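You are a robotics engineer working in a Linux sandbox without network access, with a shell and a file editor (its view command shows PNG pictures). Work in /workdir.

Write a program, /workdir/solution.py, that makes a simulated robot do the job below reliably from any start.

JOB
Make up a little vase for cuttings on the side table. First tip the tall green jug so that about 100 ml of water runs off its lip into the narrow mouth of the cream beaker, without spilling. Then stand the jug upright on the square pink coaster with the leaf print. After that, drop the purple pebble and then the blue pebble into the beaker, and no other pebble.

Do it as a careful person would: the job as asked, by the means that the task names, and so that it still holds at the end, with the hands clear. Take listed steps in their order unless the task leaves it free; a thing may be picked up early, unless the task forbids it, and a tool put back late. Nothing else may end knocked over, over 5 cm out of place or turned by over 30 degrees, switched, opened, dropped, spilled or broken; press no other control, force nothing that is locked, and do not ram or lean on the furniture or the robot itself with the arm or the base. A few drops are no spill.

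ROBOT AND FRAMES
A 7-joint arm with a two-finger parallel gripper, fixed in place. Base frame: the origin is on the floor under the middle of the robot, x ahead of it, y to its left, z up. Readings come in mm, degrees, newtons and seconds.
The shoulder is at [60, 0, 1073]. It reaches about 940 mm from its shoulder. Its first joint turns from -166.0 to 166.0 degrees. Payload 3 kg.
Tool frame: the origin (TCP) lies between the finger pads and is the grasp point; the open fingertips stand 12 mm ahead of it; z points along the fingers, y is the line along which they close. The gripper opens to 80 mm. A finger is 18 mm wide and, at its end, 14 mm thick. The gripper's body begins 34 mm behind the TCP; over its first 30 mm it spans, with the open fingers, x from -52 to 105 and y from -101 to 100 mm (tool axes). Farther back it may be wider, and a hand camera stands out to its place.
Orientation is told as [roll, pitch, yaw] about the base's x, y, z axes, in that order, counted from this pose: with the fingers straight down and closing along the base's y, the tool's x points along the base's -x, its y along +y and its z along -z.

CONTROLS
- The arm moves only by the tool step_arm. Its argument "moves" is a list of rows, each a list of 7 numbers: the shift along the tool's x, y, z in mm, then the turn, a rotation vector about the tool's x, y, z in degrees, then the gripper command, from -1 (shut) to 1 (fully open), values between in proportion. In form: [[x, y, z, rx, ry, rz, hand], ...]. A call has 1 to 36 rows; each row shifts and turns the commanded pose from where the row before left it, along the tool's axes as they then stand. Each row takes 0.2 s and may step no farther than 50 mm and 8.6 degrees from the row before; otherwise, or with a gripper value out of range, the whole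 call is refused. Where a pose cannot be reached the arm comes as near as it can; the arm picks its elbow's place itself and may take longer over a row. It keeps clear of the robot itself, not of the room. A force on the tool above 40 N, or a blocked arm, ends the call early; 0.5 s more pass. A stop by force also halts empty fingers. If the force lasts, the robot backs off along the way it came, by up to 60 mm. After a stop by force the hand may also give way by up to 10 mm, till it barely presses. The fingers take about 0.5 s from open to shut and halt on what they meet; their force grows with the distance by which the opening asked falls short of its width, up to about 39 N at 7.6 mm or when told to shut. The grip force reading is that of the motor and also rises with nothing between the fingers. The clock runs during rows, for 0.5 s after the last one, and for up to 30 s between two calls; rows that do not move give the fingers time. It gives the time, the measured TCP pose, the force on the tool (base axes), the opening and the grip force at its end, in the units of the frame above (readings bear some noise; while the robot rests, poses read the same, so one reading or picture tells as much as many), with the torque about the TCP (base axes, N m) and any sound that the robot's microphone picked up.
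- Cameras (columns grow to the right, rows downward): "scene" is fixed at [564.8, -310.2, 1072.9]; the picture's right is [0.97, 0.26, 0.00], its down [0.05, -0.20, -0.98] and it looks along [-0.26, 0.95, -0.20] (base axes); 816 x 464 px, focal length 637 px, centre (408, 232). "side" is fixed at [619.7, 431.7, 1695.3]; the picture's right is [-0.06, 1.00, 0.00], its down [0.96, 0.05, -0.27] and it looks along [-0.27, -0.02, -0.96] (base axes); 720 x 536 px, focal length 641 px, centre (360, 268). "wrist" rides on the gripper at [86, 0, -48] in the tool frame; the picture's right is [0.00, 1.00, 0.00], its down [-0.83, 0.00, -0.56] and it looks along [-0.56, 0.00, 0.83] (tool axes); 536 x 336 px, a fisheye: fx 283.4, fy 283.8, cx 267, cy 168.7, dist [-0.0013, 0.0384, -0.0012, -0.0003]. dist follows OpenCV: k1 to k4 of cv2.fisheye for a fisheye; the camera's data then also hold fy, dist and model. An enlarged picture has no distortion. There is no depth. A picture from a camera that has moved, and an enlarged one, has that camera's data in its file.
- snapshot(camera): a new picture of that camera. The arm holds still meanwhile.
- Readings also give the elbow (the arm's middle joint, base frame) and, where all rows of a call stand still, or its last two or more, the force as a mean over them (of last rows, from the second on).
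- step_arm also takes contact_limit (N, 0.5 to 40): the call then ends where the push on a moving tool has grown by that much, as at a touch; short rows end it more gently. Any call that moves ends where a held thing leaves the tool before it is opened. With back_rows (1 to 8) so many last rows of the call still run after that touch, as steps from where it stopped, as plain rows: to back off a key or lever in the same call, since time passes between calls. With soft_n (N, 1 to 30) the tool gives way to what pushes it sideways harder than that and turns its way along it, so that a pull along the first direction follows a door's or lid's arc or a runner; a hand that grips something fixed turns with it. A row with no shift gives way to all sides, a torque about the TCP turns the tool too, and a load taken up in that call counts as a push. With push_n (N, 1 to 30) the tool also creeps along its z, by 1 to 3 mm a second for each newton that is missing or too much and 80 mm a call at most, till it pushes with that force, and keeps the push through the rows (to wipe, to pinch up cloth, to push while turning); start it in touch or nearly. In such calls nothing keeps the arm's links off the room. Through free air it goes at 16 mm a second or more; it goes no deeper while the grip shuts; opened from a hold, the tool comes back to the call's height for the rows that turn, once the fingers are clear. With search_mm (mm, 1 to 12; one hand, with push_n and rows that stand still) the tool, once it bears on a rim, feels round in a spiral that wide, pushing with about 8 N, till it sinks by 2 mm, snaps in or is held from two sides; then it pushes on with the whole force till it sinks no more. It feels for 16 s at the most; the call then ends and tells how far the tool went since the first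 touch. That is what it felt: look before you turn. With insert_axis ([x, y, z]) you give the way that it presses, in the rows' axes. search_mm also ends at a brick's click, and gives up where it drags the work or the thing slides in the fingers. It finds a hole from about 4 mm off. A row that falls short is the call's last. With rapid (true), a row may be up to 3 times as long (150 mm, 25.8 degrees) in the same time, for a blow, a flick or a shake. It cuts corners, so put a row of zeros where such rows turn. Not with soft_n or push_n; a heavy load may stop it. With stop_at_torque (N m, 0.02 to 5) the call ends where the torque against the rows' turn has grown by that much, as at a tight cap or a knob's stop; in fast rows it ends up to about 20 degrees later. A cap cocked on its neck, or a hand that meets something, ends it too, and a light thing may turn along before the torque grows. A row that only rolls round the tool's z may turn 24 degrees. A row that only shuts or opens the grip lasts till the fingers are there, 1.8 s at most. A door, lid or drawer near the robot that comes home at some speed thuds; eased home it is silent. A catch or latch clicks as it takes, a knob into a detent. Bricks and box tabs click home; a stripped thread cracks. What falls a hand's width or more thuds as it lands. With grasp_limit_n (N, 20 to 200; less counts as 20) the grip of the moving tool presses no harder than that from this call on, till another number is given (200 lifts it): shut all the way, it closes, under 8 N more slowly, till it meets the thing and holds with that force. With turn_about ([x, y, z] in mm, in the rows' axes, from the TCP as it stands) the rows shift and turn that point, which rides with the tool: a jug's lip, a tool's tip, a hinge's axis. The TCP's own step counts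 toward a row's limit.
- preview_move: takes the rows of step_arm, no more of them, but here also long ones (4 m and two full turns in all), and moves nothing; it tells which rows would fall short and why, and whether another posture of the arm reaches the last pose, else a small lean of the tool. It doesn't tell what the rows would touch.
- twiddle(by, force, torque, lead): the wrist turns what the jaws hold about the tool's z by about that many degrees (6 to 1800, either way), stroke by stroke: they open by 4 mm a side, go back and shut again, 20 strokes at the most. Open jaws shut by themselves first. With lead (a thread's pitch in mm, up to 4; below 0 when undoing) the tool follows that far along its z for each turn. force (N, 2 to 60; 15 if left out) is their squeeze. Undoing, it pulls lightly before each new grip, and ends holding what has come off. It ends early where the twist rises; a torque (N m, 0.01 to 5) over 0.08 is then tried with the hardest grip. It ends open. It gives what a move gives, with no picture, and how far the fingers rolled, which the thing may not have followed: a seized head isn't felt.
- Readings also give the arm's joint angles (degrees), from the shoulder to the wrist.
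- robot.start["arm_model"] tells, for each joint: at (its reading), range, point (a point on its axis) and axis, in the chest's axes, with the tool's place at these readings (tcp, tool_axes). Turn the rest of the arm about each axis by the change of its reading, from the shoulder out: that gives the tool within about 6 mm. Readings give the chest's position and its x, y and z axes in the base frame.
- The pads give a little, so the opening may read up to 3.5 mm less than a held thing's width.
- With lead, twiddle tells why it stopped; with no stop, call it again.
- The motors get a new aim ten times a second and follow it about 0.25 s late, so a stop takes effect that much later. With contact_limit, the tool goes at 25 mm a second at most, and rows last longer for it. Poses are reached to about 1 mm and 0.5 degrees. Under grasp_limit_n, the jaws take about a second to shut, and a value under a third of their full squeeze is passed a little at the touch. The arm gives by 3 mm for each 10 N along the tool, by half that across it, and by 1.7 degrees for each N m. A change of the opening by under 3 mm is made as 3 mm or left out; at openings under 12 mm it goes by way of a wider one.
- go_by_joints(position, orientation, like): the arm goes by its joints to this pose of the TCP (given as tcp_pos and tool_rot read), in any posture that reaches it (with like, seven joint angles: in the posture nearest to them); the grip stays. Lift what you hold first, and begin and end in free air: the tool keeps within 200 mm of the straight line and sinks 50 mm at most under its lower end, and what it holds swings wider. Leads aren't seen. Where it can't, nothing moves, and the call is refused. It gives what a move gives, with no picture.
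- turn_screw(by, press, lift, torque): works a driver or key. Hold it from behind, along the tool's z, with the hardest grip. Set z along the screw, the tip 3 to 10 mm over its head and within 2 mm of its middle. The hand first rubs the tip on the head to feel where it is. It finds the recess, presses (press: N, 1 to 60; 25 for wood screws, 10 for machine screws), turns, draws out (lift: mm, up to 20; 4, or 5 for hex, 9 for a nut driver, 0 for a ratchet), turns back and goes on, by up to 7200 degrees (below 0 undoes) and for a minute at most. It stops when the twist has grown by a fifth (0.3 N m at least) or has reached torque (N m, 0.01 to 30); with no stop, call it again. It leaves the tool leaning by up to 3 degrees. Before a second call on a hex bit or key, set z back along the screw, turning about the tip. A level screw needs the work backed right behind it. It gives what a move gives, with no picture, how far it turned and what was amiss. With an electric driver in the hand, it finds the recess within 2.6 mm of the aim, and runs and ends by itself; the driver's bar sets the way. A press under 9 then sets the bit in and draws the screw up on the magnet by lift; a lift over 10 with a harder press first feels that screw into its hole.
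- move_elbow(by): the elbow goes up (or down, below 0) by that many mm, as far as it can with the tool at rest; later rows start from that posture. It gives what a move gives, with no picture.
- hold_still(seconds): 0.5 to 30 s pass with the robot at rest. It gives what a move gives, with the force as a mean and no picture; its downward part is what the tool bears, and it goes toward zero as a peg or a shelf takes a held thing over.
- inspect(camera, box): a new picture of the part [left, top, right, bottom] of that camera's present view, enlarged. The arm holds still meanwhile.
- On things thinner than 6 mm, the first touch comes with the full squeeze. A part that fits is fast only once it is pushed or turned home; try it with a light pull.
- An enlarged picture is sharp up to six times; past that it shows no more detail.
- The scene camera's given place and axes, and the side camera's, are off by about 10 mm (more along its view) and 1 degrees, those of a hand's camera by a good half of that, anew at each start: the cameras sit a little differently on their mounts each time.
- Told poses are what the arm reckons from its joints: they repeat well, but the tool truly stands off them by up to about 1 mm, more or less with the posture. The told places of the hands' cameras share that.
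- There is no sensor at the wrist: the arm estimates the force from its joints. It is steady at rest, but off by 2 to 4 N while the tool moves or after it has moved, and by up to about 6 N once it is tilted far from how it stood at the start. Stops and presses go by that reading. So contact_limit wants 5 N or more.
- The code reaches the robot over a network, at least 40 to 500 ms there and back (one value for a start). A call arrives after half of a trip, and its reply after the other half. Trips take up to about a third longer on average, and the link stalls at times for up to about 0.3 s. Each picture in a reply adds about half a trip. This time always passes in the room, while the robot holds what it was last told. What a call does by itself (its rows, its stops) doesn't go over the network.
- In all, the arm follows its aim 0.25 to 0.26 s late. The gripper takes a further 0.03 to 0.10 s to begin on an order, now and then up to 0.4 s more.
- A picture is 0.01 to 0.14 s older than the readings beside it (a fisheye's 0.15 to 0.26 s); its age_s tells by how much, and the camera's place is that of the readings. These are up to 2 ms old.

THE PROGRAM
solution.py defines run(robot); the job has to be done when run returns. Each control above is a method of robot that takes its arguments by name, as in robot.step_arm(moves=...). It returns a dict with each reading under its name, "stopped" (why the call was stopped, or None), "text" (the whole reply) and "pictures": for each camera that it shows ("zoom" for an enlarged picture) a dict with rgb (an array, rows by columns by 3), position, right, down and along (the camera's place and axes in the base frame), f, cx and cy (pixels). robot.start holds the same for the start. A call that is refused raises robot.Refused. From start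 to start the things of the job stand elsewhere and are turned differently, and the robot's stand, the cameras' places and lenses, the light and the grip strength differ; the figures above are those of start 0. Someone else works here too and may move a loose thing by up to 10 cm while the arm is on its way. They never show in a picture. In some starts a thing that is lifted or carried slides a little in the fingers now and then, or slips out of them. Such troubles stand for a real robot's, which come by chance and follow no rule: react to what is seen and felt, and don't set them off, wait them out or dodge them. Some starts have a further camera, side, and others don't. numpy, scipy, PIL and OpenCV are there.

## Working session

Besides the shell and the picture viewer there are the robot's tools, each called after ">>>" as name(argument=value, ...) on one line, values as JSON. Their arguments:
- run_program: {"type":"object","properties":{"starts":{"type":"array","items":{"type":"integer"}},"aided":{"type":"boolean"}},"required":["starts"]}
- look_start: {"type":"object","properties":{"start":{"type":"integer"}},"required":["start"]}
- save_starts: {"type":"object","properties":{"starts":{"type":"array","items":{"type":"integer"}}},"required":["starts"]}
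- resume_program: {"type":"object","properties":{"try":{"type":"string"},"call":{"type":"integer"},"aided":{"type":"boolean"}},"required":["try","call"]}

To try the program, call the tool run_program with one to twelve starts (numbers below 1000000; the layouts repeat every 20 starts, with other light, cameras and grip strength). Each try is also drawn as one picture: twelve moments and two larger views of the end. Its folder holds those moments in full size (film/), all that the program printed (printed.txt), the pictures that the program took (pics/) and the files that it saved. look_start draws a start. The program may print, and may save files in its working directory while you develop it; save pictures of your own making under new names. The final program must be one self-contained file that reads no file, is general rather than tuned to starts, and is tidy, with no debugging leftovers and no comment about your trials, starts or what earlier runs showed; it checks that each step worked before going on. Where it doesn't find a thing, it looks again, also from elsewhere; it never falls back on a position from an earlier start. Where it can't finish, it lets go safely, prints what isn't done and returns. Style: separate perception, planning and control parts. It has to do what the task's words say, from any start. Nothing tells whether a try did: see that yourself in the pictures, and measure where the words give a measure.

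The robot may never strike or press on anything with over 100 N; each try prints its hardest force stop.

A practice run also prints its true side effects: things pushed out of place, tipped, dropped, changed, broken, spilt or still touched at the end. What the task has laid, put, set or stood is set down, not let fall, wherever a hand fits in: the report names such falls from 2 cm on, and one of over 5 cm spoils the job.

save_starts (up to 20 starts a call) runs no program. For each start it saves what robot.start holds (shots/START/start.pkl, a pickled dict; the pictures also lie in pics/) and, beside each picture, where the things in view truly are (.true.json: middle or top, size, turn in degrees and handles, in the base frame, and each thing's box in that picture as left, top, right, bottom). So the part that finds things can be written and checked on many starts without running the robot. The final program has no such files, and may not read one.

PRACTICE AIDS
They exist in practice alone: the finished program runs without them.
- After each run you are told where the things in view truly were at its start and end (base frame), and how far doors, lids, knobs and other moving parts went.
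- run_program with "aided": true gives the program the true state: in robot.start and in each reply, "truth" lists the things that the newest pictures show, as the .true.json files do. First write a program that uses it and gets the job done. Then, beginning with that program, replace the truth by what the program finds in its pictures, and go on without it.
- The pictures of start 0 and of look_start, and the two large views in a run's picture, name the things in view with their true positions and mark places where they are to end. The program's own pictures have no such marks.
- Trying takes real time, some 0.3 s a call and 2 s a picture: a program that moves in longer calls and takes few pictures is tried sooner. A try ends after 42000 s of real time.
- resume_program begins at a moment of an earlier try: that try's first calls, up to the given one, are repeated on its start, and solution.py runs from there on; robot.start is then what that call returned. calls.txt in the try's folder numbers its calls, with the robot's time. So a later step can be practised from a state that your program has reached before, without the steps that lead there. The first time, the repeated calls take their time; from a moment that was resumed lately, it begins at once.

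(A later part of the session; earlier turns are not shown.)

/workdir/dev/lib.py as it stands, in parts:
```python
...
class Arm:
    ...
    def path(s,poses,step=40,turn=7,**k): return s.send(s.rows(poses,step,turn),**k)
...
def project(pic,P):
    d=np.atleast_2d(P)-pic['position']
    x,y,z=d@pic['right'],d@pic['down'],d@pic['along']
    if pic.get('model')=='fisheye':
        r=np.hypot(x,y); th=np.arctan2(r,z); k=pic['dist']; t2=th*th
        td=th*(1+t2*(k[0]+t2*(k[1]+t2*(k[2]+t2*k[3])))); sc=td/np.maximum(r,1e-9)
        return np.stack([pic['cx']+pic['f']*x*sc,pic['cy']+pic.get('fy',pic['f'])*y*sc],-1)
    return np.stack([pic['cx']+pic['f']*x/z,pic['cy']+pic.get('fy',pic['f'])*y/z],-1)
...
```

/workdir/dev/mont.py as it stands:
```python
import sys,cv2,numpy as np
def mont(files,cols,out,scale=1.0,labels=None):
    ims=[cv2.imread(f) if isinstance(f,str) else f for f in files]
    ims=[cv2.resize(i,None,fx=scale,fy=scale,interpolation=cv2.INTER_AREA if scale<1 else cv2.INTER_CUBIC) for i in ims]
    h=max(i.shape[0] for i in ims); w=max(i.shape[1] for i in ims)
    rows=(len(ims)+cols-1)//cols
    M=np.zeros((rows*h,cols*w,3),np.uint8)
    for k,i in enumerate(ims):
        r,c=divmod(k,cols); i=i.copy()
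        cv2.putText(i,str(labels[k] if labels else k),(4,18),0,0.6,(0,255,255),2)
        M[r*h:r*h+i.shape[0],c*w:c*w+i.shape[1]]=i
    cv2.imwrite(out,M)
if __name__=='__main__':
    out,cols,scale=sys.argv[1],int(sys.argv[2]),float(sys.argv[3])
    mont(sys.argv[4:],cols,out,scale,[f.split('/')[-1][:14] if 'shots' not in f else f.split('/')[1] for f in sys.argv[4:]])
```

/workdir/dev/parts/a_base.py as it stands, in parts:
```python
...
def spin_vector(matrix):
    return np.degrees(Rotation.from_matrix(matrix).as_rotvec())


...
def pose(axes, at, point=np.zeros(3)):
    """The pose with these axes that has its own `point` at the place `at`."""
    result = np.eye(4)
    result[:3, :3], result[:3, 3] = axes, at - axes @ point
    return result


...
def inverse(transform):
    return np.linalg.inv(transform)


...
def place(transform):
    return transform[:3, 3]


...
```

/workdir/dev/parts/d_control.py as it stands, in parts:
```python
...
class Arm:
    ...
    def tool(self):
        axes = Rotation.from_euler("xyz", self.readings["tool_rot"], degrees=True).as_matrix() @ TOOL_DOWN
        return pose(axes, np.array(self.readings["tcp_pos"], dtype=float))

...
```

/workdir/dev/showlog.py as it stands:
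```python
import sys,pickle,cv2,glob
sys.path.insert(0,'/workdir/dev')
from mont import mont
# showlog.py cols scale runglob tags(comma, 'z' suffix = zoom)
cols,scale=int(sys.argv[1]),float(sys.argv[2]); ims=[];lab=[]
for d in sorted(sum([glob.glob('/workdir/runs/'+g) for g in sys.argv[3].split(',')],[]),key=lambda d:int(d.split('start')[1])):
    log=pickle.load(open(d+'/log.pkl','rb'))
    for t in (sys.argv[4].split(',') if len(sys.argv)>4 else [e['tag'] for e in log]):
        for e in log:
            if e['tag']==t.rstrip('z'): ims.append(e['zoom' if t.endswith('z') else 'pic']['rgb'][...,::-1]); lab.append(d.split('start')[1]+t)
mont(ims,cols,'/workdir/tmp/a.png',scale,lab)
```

View /workdir/tmp/a.png

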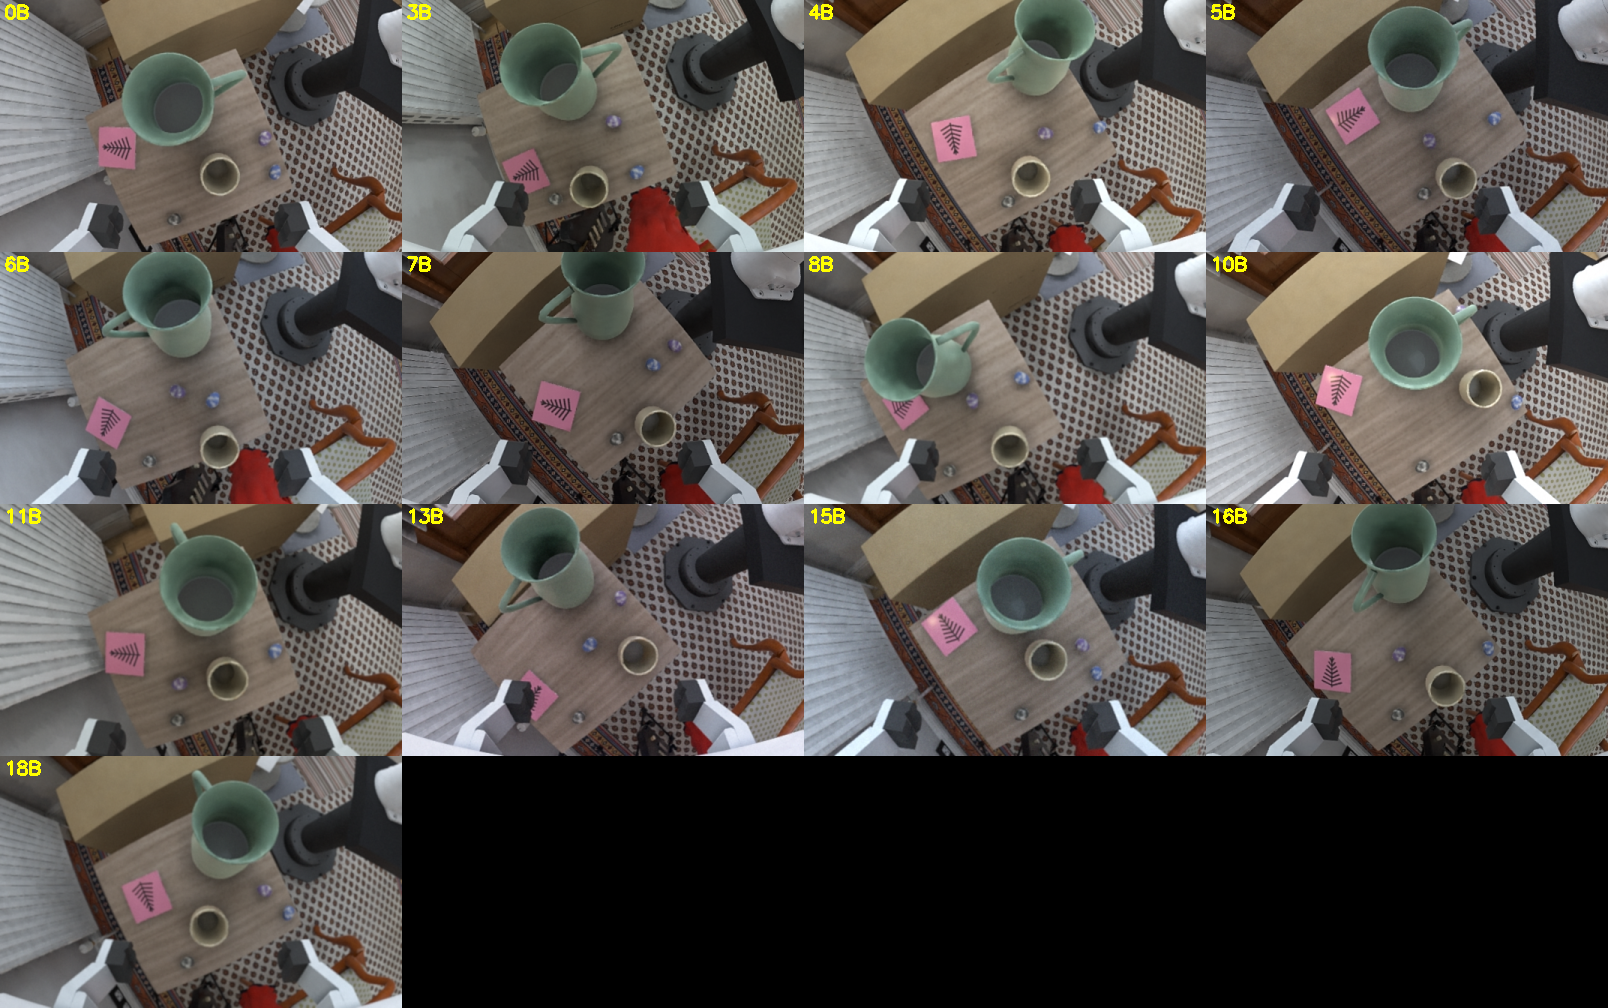

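```bash
cd /workdir; cat > tmp/t.py <<'E'
import pickle,sys,numpy as np,glob
exec(open('/workdir/dev/parts/a_base.py').read())
np.set_printoptions(precision=0,suppress=True)
for s in (8,13):
  log=pickle.load(open(f'/workdir/runs/023_start{s}/log.pkl','rb'))
  for e in log:
    if e['tag'] in 'A V N0 M0 U0 O0 Z0 N1 M1 U1 O1 Z1'.split(): print(s,e['tag'],place(e['tool']),e['opening'],[t['centre'] for t in e['truth'] if 'pebble' in t['name']])
for d in sorted(glob.glob('/workdir/runs/02[23]_start*')):
  log=pickle.load(open(d+'/log.pkl','rb')); p=log[0]['pic']
  print(d[-7:],p['rgb'].shape,round(p['f']),round(p['cx']),round(p['cy']),p['dist'],[e['opening'] for e in log if e['tag'] in 'G1 L0 L1 K Q KC S1 S2 U0 O0 U1 O1'.split()],[e['force'] for e in log if e['tag']=='G1'])
E
python3 tmp/t.py;  python3 dev/showlog.py 5 0.6 "023_start0,023_start3,023_start8,023_start13" V,N0,M0,U0,O0,Z0,N1,M1,O1,Z1
```

```text
8 A [ 541.  361. 1142.] 80.0 [[577.0, 478.0, 699.0], [484.0, 400.0, 699.0]]
8 V [ 504.  374. 1127.] 33.6 [[577.0, 478.0, 699.0], [484.0, 400.0, 699.0]]
8 N0 [505. 436. 968.] 49.6 [[577.0, 478.0, 699.0], [484.0, 400.0, 699.0], [593.0, 663.0, 699.0]]
8 M0 [578. 478. 804.] 49.6 [[577.0, 478.0, 699.0], [484.0, 400.0, 699.0], [593.0, 663.0, 699.0]]
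8 U0 [577. 478. 815.] 25.2 [[577.0, 479.0, 810.0], [484.0, 400.0, 699.0], [593.0, 663.0, 699.0]]
8 O0 [475. 543. 813.] 25.2 [[475.0, 544.0, 808.0], [484.0, 400.0, 699.0], [593.0, 663.0, 699.0]]
8 Z0 [436. 523. 972.] 35.2 [[468.0, 538.0, 707.0], [484.0, 400.0, 699.0], [593.0, 663.0, 699.0]]
8 N1 [441. 386. 972.] 50.2 [[468.0, 538.0, 707.0], [484.0, 400.0, 699.0], [593.0, 663.0, 699.0]]
8 M1 [486. 400. 804.] 50.2 [[468.0, 538.0, 707.0], [484.0, 400.0, 699.0], [593.0, 663.0, 699.0]]
8 U1 [484. 400. 814.] 0.0 [[468.0, 538.0, 707.0], [571.0, 445.0, 699.0], [593.0, 663.0, 699.0]]
8 O1 [474. 543. 814.] 0.0 [[468.0, 538.0, 707.0], [571.0, 445.0, 699.0], [593.0, 663.0, 699.0]]
8 Z1 [436. 522. 972.] 10.0 [[468.0, 538.0, 707.0], [571.0, 445.0, 699.0], [593.0, 663.0, 699.0]]
13 A [ 606.  250. 1142.] 79.9 [[530.0, 289.0, 699.0], [595.0, 396.0, 699.0]]
13 V [ 504.  374. 1127.] 34.0 [[530.0, 289.0, 699.0], [595.0, 396.0, 699.0]]
13 N0 [485. 284. 971.] 49.8 [[530.0, 289.0, 699.0], [595.0, 396.0, 699.0], [616.0, 572.0, 699.0]]
13 M0 [530. 289. 804.] 49.8 [[530.0, 289.0, 699.0], [595.0, 396.0, 699.0], [616.0, 572.0, 699.0]]
13 U0 [530. 288. 814.] 0.0 [[619.0, 271.0, 699.0], [595.0, 396.0, 699.0], [616.0, 572.0, 699.0]]
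13 O0 [496. 408. 814.] 0.0 [[619.0, 271.0, 699.0], [595.0, 396.0, 699.0], [616.0, 572.0, 699.0]]
13 Z0 [454. 394. 972.] 9.9 [[619.0, 271.0, 699.0], [595.0, 396.0, 699.0], [616.0, 572.0, 699.0]]
13 N1 [542. 380. 970.] 50.2 [[619.0, 271.0, 699.0], [595.0, 396.0, 699.0], [616.0, 572.0, 699.0]]
13 M1 [596. 395. 805.] 50.2 [[619.0, 271.0, 699.0], [595.0, 396.0, 699.0], [616.0, 572.0, 699.0]]
13 U1 [595. 396. 814.] 25.7 [[619.0, 271.0, 699.0], [596.0, 396.0, 810.0], [616.0, 572.0, 699.0]]
13 O1 [496. 408. 814.] 25.7 [[619.0, 271.0, 699.0], [497.0, 409.0, 810.0], [616.0, 572.0, 699.0]]
13 Z1 [454. 396. 972.] 35.6 [[619.0, 271.0, 699.0], [498.0, 411.0, 703.0], [616.0, 572.0, 699.0]]
_start6 (336, 536, 3) 283 267 169 [-0.  0. -0. -0.] [12.0, 12.0, 12.0, 12.0, 12.2, 12.0, 12.0, 12.0, 26.2, 26.2, 25.5, 25.5] [25.6]
_start0 (336, 536, 3) 283 267 169 [-0.  0. -0. -0.] [11.8, 11.8, 11.8, 12.0, 12.0, 12.0, 12.0, 11.8, 25.6, 25.6, 27.6, 27.6] [39.0]
start10 (336, 536, 3) 283 267 169 [-0.  0. -0. -0.] [11.9, 11.9, 11.9, 11.9, 11.9, 11.9, 11.9, 11.9, 25.7, 25.7] [39.9]
start11 (336, 536, 3) 283 267 169 [-0.  0. -0. -0.] [11.8, 12.0, 11.8, 12.0, 12.0, 12.0] [44.4]
start13 (336, 536, 3) 283 267 169 [-0.  0. -0. -0.] [11.9, 11.9, 11.9, 11.9, 12.2, 12.2, 11.9, 11.9, 0.0, 0.0, 25.7, 25.7] [24.5]
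start15 (336, 536, 3) 283 267 169 [-0.  0. -0. -0.] [11.8, 11.8, 11.8, 12.2, 12.2, 12.2, 11.8, 12.2, 25.5, 25.5, 26.2, 26.2] [21.1]
start16 (336, 536, 3) 283 267 169 [-0.  0. -0. -0.] [11.7, 11.7, 11.7, 11.7, 11.7, 12.0, 11.7, 11.7, 28.3, 28.3, 27.8, 27.8] [37.6]
start18 (336, 536, 3) 283 267 169 [-0.  0. -0. -0.] [11.7, 11.7, 11.7, 11.7, 11.7, 11.7, 11.7, 11.7, 25.7, 25.7, 25.7, 25.7] [40.6]
_start3 (336, 536, 3) 283 267 169 [-0.  0. -0. -0.] [11.9, 11.9, 11.9, 11.9, 11.9, 11.9, 11.9, 11.9, 25.5, 25.5, 25.5, 25.5] [40.5]
_start4 (336, 536, 3) 283 267 169 [-0.  0. -0. -0.] [11.8, 11.8, 11.8, 11.8, 11.8, 11.8, 11.8, 11.8, 33.8, 33.8, 25.6, 25.6] [41.8]
_start5 (336, 536, 3) 283 267 169 [-0.  0. -0. -0.] [11.9, 11.9, 11.9, 11.9, 11.9, 11.9, 11.9, 11.9, 25.6, 25.6] [32.9]
_start7 (336, 536, 3) 283 267 169 [-0.  0. -0. -0.] [11.8, 11.8, 11.8, 12.2, 12.2, 12.2, 11.8, 11.8] [23.9]
_start8 (336, 536, 3) 283 267 169 [-0.  0. -0. -0.] [11.8, 12.0, 11.8, 11.8, 11.8, 11.8, 11.8, 11.6, 25.2, 25.2, 0.0, 0.0] [42.6]
```

View /workdir/tmp/a.png

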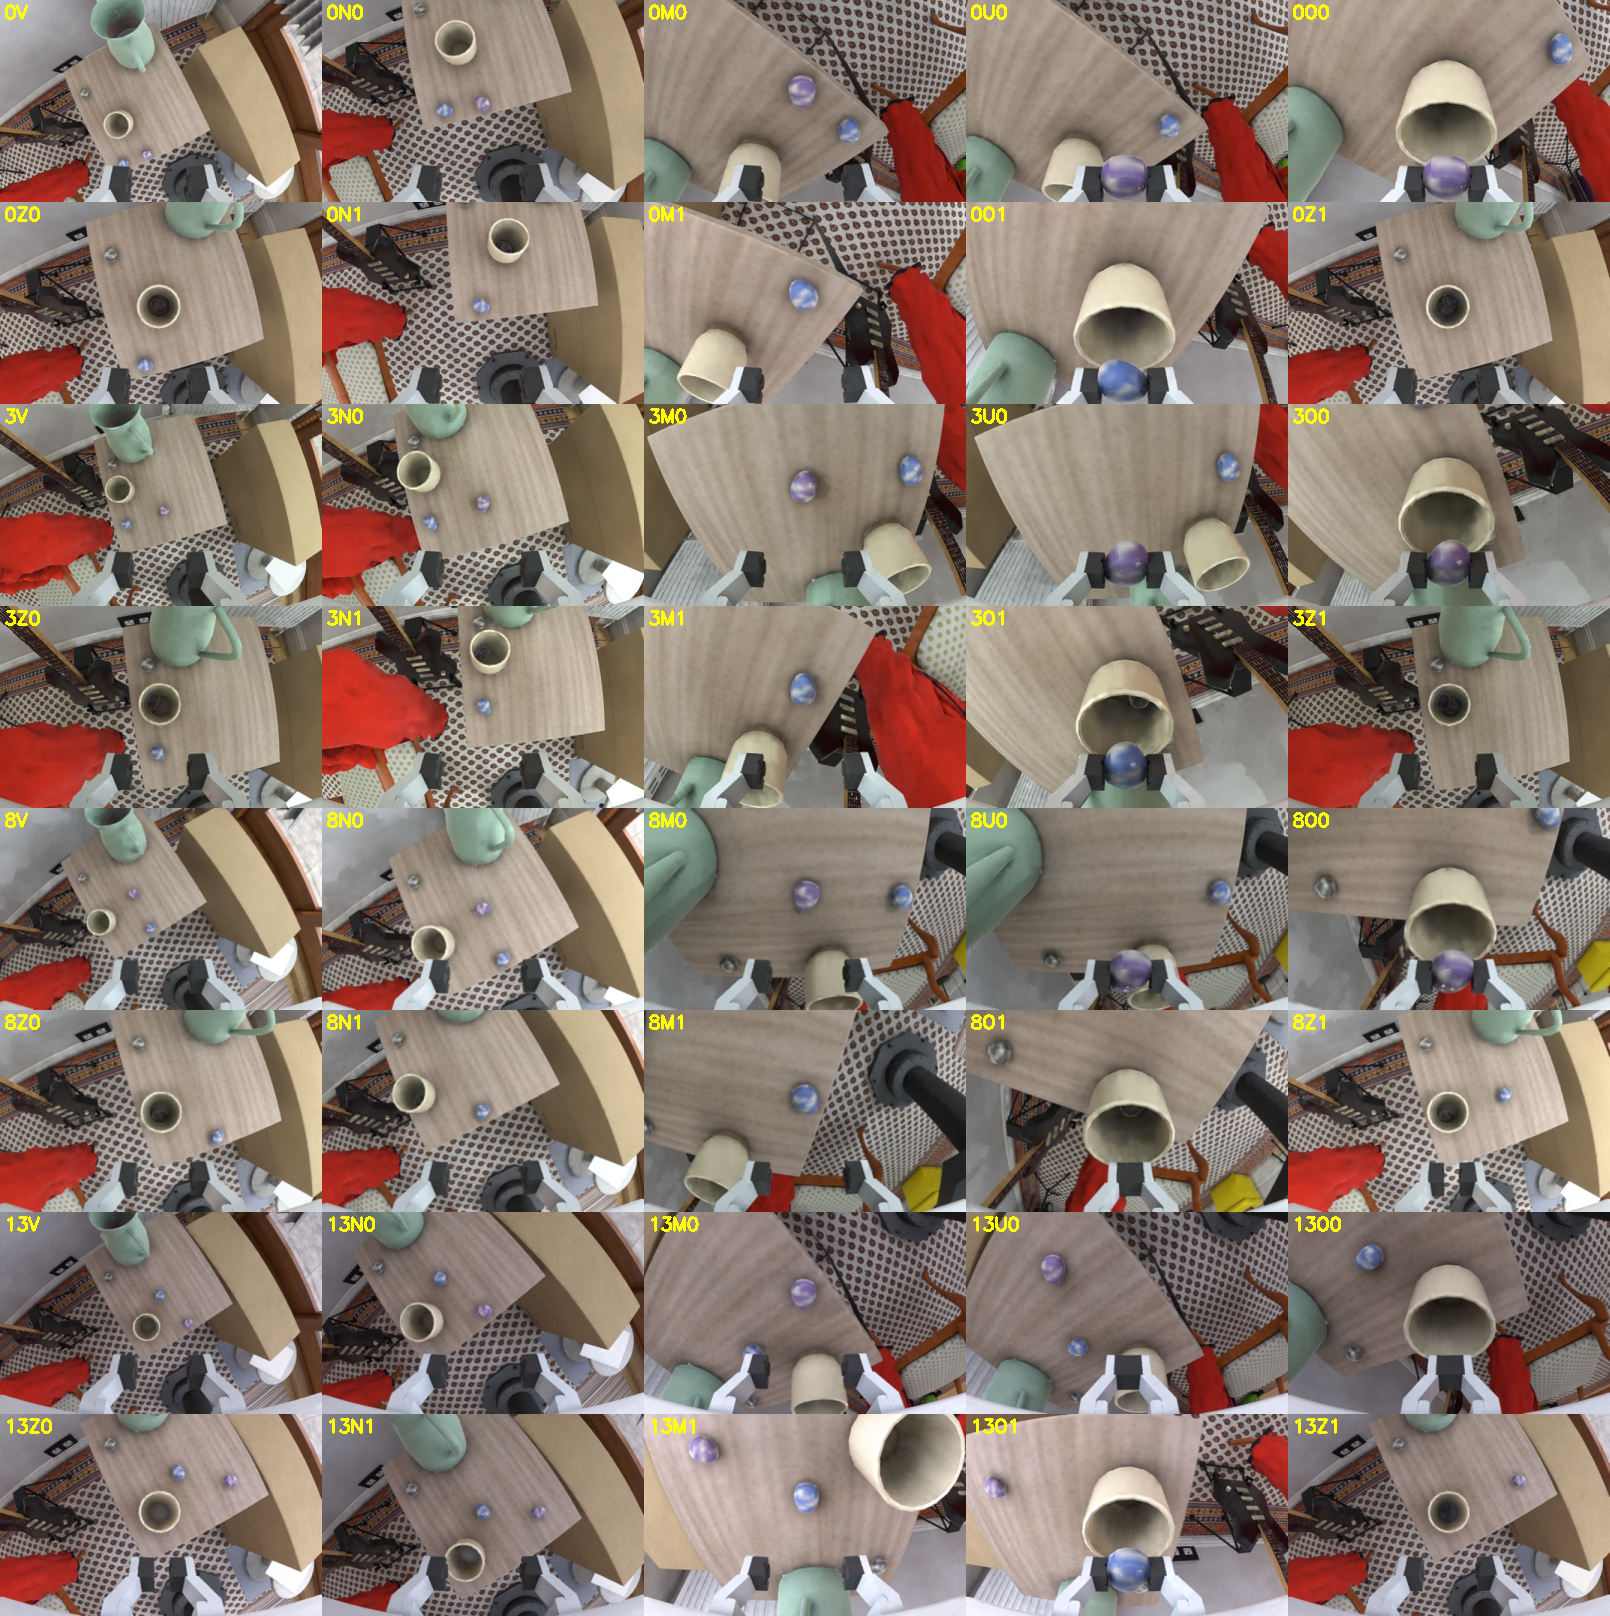

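```bash
cd /workdir
cat > dev/data.py <<'E'
import pickle,glob,json,numpy as np
def logs(pat='02[23]_start*'):
    out={}
    for d in sorted(sum([glob.glob('/workdir/runs/'+p) for p in pat.split(',')],[]),key=lambda d:int(d.split('start')[1])):
        try: out[int(d.split('start')[1])]={e['tag']:e for e in pickle.load(open(d+'/log.pkl','rb'))}
        except FileNotFoundError: pass
    return out
def shot(s): return pickle.load(open(f'/workdir/shots/{s}/start.pkl','rb'))
def shot_truth(s,cam='scene'):
    t=json.load(open(glob.glob(f'/workdir/shots/{s}/pics/*{cam}.true.json')[0])); return t if isinstance(t,list) else t.get('things',t)
def T(truth,name): return [t for t in truth if name in t['name']]
def hd(a): return np.array([np.cos(np.radians(a)),np.sin(np.radians(a)),0.])
def tjug(truth):
    t=T(truth,'jug')[0]; c=np.array(t['centre'],float)-26.5*hd(t['yaw']+90.); c[2]=t['foot_top_z'][0]; return c,t['yaw']+90.
def tthing(t): return np.array([*t['centre'][:2],t['foot_top_z'][0]],float),t['yaw']
np.set_printoptions(precision=1,suppress=True,linewidth=200)
E
cat > tmp/t.py <<'E'
import sys; sys.path.insert(0,'/workdir/dev')
from data import *
exec(open('/workdir/dev/parts/a_base.py').read())
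np.set_printoptions(precision=2)
L=logs()
print({k:v for k,v in L[0]['A']['pic'].items() if k!='rgb'}); print({k:(v if k!='rgb' else v.shape) for k,v in L[0]['F']['zoom'].items()})
for s,l in L.items():
    M=[]
    for e in l.values():
        p=e['pic']; c=pose(np.column_stack([p['right'],p['down'],p['along']]),np.array(p['position'])); M.append(inverse(e['tool'])@c)
    M=np.array(M); R0=M[0][:3,:3]
    rv=np.array([spin_vector(R0.T@m[:3,:3]) for m in M])
    # fit: cam = tool@mount + offset
    A=np.vstack([np.hstack([e['tool'][:3,:3],np.eye(3)]) for e in l.values()]); b=np.hstack([np.array(e['pic']['position'])-place(e['tool']) for e in l.values()])
    x=np.linalg.lstsq(A,b,rcond=None)[0]
    print(s,M[:,:3,3].mean(0),M[:,:3,3].std(0),M[:,:3,2].mean(0),rv.std(0),'| fit',x,(A@x-b).std().round(2),round(p['f'],1),p['rgb'].shape[:2])
print({(t['name'],tuple(t['size'])) for s in range(20) for t in shot_truth(s)}, {tuple(t['foot_top_z']) for s in range(20) for t in shot_truth(s)})
E
python3 tmp/t.py
```

```text
{'position': array([ 529.5,  433. , 1228.8]), 'right': array([ 0.3 , -0.95,  0.  ]), 'down': array([-0.95, -0.3 ,  0.  ]), 'along': array([-0., -0., -1.]), 'f': 283.4, 'cx': 267.0, 'cy': 168.7, 'fy': 283.8, 'dist': array([-0.  ,  0.04, -0.  , -0.  ]), 'model': 'fisheye', 'age_s': 0.215}
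{'position': array([ 530.9,  431.9, 1078.8]), 'right': array([ 0.3 , -0.96, -0.  ]), 'down': array([-0.96, -0.3 ,  0.  ]), 'along': array([-0.,  0., -1.]), 'f': 639.5, 'cx': 266.3, 'cy': 269.8, 'age_s': 0.208, 'rgb': (536, 536, 3)}
0 [ 85.95  -0.07 -47.01] [0.74 0.81 0.56] [-0.56  0.    0.83] [0.04 0.08 0.09] | fit [ 85.87  -0.06 -47.4   -0.77   0.96  -0.03] 0.23 283.4 (336, 536)
3 [ 86.09   0.   -47.75] [0.61 0.51 0.4 ] [-0.56 -0.    0.83] [0.07 0.08 0.1 ] | fit [ 85.82  -0.07 -47.4   -0.82  -0.22   0.05] 0.3 283.4 (336, 536)
4 [ 85.53  -0.05 -47.33] [0.9  0.79 0.49] [-0.56 -0.    0.83] [0.08 0.2  0.12] | fit [ 85.82   0.12 -47.44   1.09   0.31   0.03] 0.41 283.4 (336, 536)
5 [ 85.84  -0.01 -47.06] [0.74 0.49 0.43] [-0.56 -0.    0.83] [0.07 0.07 0.11] | fit [ 85.71   0.09 -47.37  -0.72   0.51  -0.12] 0.32 283.4 (336, 536)
6 [ 85.96   0.32 -47.57] [0.98 0.72 0.4 ] [-0.56  0.    0.83] [0.08 0.09 0.11] | fit [ 85.83   0.1  -47.38  -0.98  -0.65  -0.16] 0.33 283.4 (336, 536)
7 [ 85.21  -0.15 -47.23] [0.83 0.54 0.38] [-0.56  0.    0.83] [0.04 0.08 0.09] | fit [ 85.66   0.05 -47.4    1.     0.31  -0.09] 0.31 283.4 (336, 536)
8 [ 83.63   0.3  -44.44] [0.66 0.75 0.53] [-0.56 -0.    0.83] [0.07 0.16 0.13] | fit [ 83.65   0.25 -44.33   0.72  -0.47  -0.1 ] 0.43 283.4 (336, 536)
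10 [ 85.5   -0.16 -47.51] [1.08 0.67 0.67] [-0.56 -0.    0.83] [0.08 0.07 0.11] | fit [ 85.85  -0.06 -47.3    1.3   -0.62   0.01] 0.23 283.4 (336, 536)
11 [ 86.33   0.12 -47.42] [1.04 0.59 0.34] [-0.56  0.    0.83] [0.05 0.11 0.13] | fit [ 85.8    0.03 -47.35  -1.17  -0.48  -0.07] 0.28 283.4 (336, 536)
13 [ 82.92   0.26 -43.2 ] [0.54 0.64 0.42] [-0.56  0.    0.83] [0.09 0.06 0.06] | fit [ 82.65   0.04 -42.79  -0.53  -0.87   0.04] 0.21 283.4 (336, 536)
15 [ 85.75   0.22 -47.9 ] [0.67 1.04 0.68] [-0.56 -0.    0.83] [0.07 0.12 0.1 ] | fit [ 85.89   0.05 -47.4    0.45  -1.31   0.01] 0.36 283.4 (336, 536)
16 [ 86.03   0.09 -47.2 ] [0.77 0.61 0.5 ] [-0.56 -0.    0.83] [0.07 0.08 0.07] | fit [ 85.75   0.02 -47.33  -0.95   0.51  -0.01] 0.23 283.4 (336, 536)
18 [ 85.64  -0.12 -46.98] [0.66 0.59 0.49] [-0.56 -0.    0.83] [0.08 0.16 0.12] | fit [ 85.76   0.04 -47.28   0.47   0.76   0.05] 0.34 283.4 (336, 536)
{('polished pebble', (36.0, 27.0, 19.0)), ('enamel jug', (130.0, 183.0, 230.0)), ('stoneware beaker', (76.0, 72.0, 85.0)), ('printed coaster', (95.0, 95.0, 5.0))} {(690.0, 921.0), (690.0, 695.0), (690.0, 920.0), (690.0, 775.0), (690.0, 709.0)}
```

```bash
cd /workdir; cat > tmp/t.py <<'E'
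import sys; sys.path.insert(0,'/workdir/dev')
from data import *
import lib,cv2
L=logs()
def patch(pic,P,r):
    u,v=lib.project(pic,np.array(P,float))[0].round().astype(int); return pic['rgb'][max(0,v-r):v+r+1,max(0,u-r):u+r+1].reshape(-1,3).astype(float)
def st(px):
    m=np.median(px,0); return '%3d %+.2f %+.2f'%(m.mean(),np.log(m[0]/m[1]),np.log(m[2]/m[1]))
print('bright, ln R/G, ln B/G:  table | coaster | beaker rim | beaker side| jug | purple | blue | grey')
for s,l in L.items():
    e=l['N0']if 'N0' in l else l['C']; c=l['C']; p=c['pic']; tr=c['truth']
    B,_=tthing(T(tr,'beaker')[0]); C,cy=tthing(T(tr,'coaster')[0]); J,jy=tjug(tr); P=[np.array(t['centre']) for t in T(tr,'pebble')]
    rim=np.array([max((patch(p,B+hd(a)*r+[0,0,85],0)[0] for r in np.arange(28,44)),key=sum) for a in range(0,360,20)])
    D=l['P']; 
    out=[st(patch(p,(B+C)/2+[0,0,0],6)),st(np.vstack([patch(p,C+hd(cy+45+a)*45,1) for a in (0,90,180,270)])),st(rim),st(patch(D['pic'],B+[0,0,40],4)),st(np.vstack([patch(p,J+hd(a)*45+[0,0,230],1) for a in range(0,360,30)]))]+[st(patch(p,q,4)) for q in P]
    print('%2d'%s,' | '.join(out))
for s in range(20):
    p=shot(s)['pictures']['scene']; J,_=tjug(shot_truth(s)); print(s,p['rgb'].shape,round(p['f']),p['position'],st(patch(p,J+[0,0,110],12)),lib.project(p,J+[0,0,110])[0],list(shot(s)['pictures']))
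E
python3 tmp/t.py; python3 dev/mont.py tmp/a.png 5 0.4 shots/{0..19}/pics/*scene.png
```

```text
bright, ln R/G, ln B/G:  table | coaster | beaker rim | beaker side| jug | purple | blue | grey
 0 126 +0.11 -0.11 | 181 +0.43 +0.17 | 199 +0.05 -0.11 | 190 +0.04 -0.14 | 126 -0.22 -0.11 | 167 +0.07 +0.15 | 176 -0.05 +0.15 | 133 +0.02 -0.05
 3 108 +0.11 -0.16 | 160 +0.44 +0.15 | 193 +0.02 -0.16 | 154 -0.10 -0.08 | 118 -0.24 -0.17 | 157 +0.05 +0.15 | 171 -0.07 +0.12 | 108 +0.00 -0.08
 4 173 +0.10 -0.13 | 224 +0.28 +0.16 | 245 +0.00 -0.11 | 191 +0.04 -0.15 | 170 -0.11 -0.03 | 188 +0.08 +0.15 | 210 -0.06 +0.15 | 149 +0.01 -0.05
 5 132 +0.10 -0.08 | 188 +0.39 +0.20 | 206 +0.04 -0.06 | 154 -0.05 -0.01 | 115 -0.24 -0.11 | 126 +0.08 +0.19 | 144 -0.15 +0.31 | 108 +0.03 +0.00
 6 137 +0.08 -0.08 | 189 +0.39 +0.21 | 219 +0.02 -0.09 | 200 +0.01 -0.10 | 122 -0.25 -0.10 | 148 +0.05 +0.20 | 158 -0.10 +0.22 | 126 +0.02 +0.00
 7 134 +0.10 -0.09 | 182 +0.40 +0.19 | 203 +0.03 -0.10 | 142 -0.02 -0.01 |  92 -0.17 -0.07 | 164 +0.06 +0.16 | 151 -0.06 +0.16 | 127 +0.02 -0.02
 8 132 +0.10 -0.13 | 187 +0.40 +0.16 | 211 +0.03 -0.12 | 166 -0.04 -0.02 | 140 -0.13 -0.13 | 157 +0.07 +0.17 | 196 -0.07 +0.17
10 123 +0.10 -0.10 | 206 +0.35 +0.16 | 222 +0.03 -0.09 | 157 +0.02 -0.09 | 128 -0.24 -0.11 | 174 -0.16 -0.08 | 175 -0.07 +0.18 | 146 +0.01 -0.02
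11 125 +0.11 -0.14 | 184 +0.43 +0.14 | 197 +0.05 -0.14 | 158 +0.02 -0.18 | 105 -0.24 -0.15 | 125 +0.14 +0.25 | 176 -0.04 +0.17 | 111 +0.07 -0.07
13 135 +0.14 -0.06 | 180 +0.43 +0.21 | 210 +0.05 -0.07 | 161 +0.02 -0.02 | 112 -0.21 -0.11 | 172 +0.09 +0.25 | 124 -0.04 +0.26
15 124 +0.06 -0.05 | 181 +0.36 +0.21 | 169 +0.02 -0.09 | 182 -0.01 -0.08 | 120 -0.28 -0.06 | 130 +0.07 +0.23 | 128 -0.07 +0.22 | 111 -0.01 +0.01
16 127 +0.10 -0.11 | 178 +0.41 +0.18 | 209 +0.02 -0.12 | 152 +0.03 -0.15 |  72 -0.07 +0.00 | 134 +0.09 +0.16 | 158 -0.03 +0.18 | 126 +0.01 -0.03
18 129 +0.11 -0.11 | 197 +0.39 +0.17 | 202 +0.04 -0.12 | 140 -0.15 -0.10 | 126 -0.19 -0.10 | 167 +0.07 +0.16 | 180 -0.02 +0.18 | 151 +0.01 -0.02
0 (464, 816, 3) 637 [ 564.8 -310.2 1072.9] 173 -0.06 -0.13 [542.4 332.1] ['scene', 'wrist', 'side']
1 (464, 816, 3) 637 [-251.6  708.4 1122.5] 128 -0.12 -0.14 [379.4 283.1] ['scene', 'wrist', 'side']
2 (464, 816, 3) 633 [-169.   748.4 1224.6] 115 -0.17 -0.13 [346.4 259.1] ['scene', 'wrist', 'side']
3 (464, 816, 3) 626 [1051.8  841.9 1029.8]  79 -0.12 -0.19 [278.7 292. ] ['scene', 'wrist', 'side']
4 (464, 816, 3) 637 [-203.4  829.1 1116.9] 103 -0.14 -0.15 [384.8 281.3] ['scene', 'wrist', 'side']
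5 (464, 816, 3) 613 [ 382.8 1036.8 1128.4]  92 -0.14 -0.11 [333.5 285.8] ['scene', 'wrist', 'side']
6 (464, 816, 3) 637 [-284.1  685.2 1173.9] 110 -0.17 -0.12 [437.7 274.4] ['scene', 'wrist', 'side']
7 (464, 816, 3) 637 [ 528.8 -479.1 1240.2] 156 -0.20 -0.07 [490.6 372.4] ['scene', 'wrist', 'side']
8 (464, 816, 3) 637 [ 600.7 -329.4 1185.4] 200 -0.18 -0.09 [595.9 337.3] ['scene', 'wrist', 'side']
9 (464, 816, 3) 625 [-246.5  393.7 1205.8] 125 -0.16 -0.16 [419.6 252.7] ['scene', 'wrist', 'side']
10 (464, 816, 3) 588 [-315.9  608.8 1038.7] 126 -0.15 -0.16 [335.7 273.1] ['scene', 'wrist', 'side']
11 (464, 816, 3) 636 [  99.1 1097.8 1176.6]  87 -0.17 -0.13 [353.7 280.7] ['scene', 'wrist', 'side']
12 (464, 816, 3) 597 [  67.1 1091.1 1122.2]  87 -0.18 -0.13 [317.5 272.6] ['scene', 'wrist', 'side']
13 (464, 816, 3) 637 [-141.8  906.1 1185.3] 104 -0.11 -0.13 [379.7 270.2] ['scene', 'wrist', 'side']
14 (464, 816, 3) 637 [ 468.  -318.  1208.9] 170 -0.23 -0.06 [535.9 344.6] ['scene', 'wrist', 'side']
15 (464, 816, 3) 616 [ 147.6  979.5 1204. ]  97 -0.14 -0.10 [311.9 270.8] ['scene', 'wrist', 'side']
16 (464, 816, 3) 637 [ 126.2  973.1 1225.3] 101 -0.17 -0.12 [367.2 245.3] ['scene', 'wrist', 'side']
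17 (464, 816, 3) 637 [-276.5  676.2 1124. ]  97 -0.10 -0.15 [364.9 283.8] ['scene', 'wrist', 'side']
18 (464, 816, 3) 584 [ 238.9 1098.9 1131.6] 114 -0.14 -0.17 [347.6 276.6] ['scene', 'wrist', 'side']
19 (464, 816, 3) 637 [-410.9  551.7 1104.2] 110 -0.10 -0.13 [417.6 246.8] ['scene', 'wrist', 'side']
```

View /workdir/tmp/a.png

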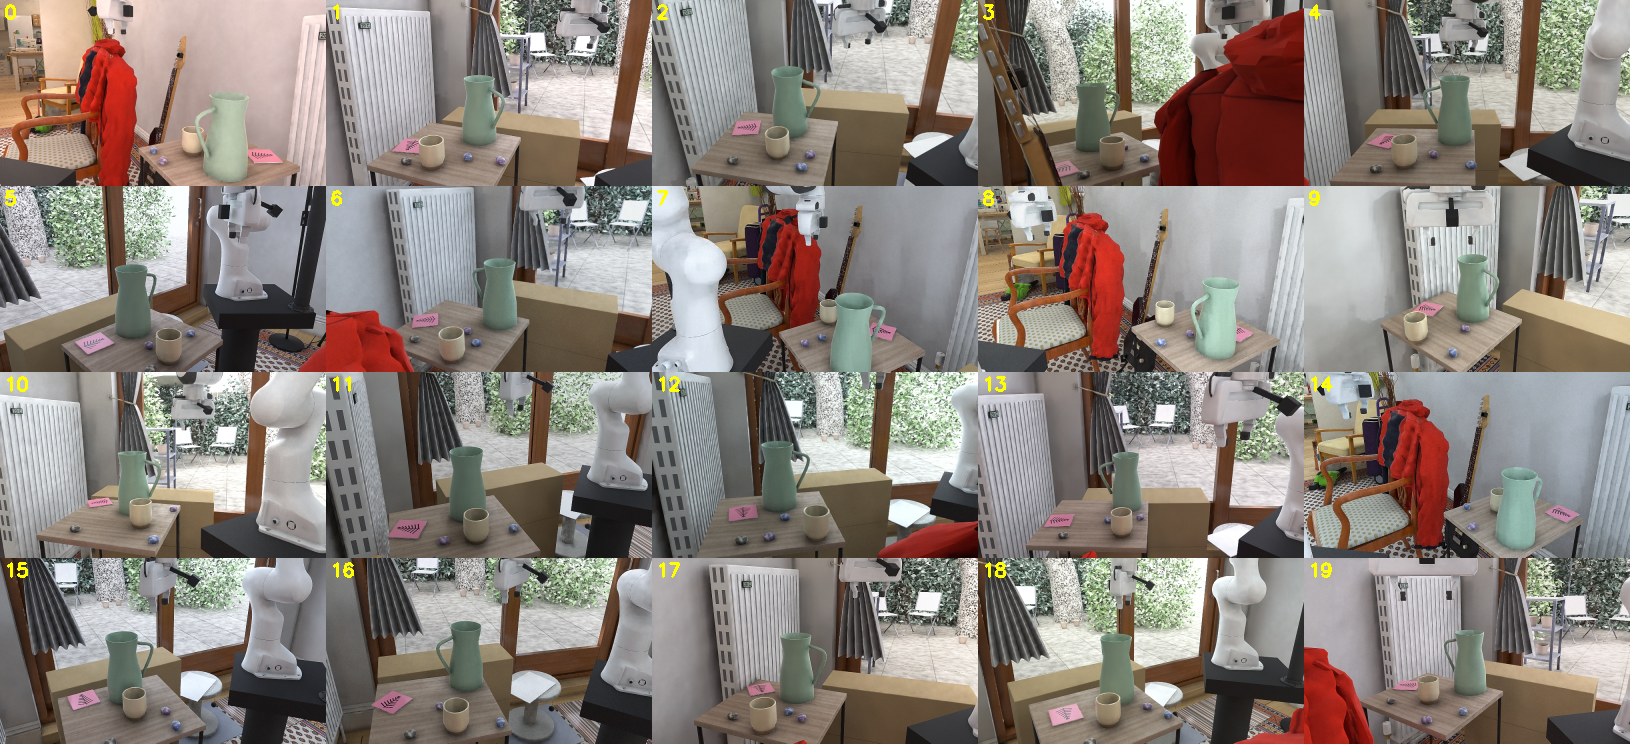

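```bash
cd /workdir; python3 dev/showlog.py 6 0.5 "023_start0,023_start4,023_start13,023_start15" Fz,Kz,Z0z,Z1z,N0z,N1z
```

```text
(no output)
```

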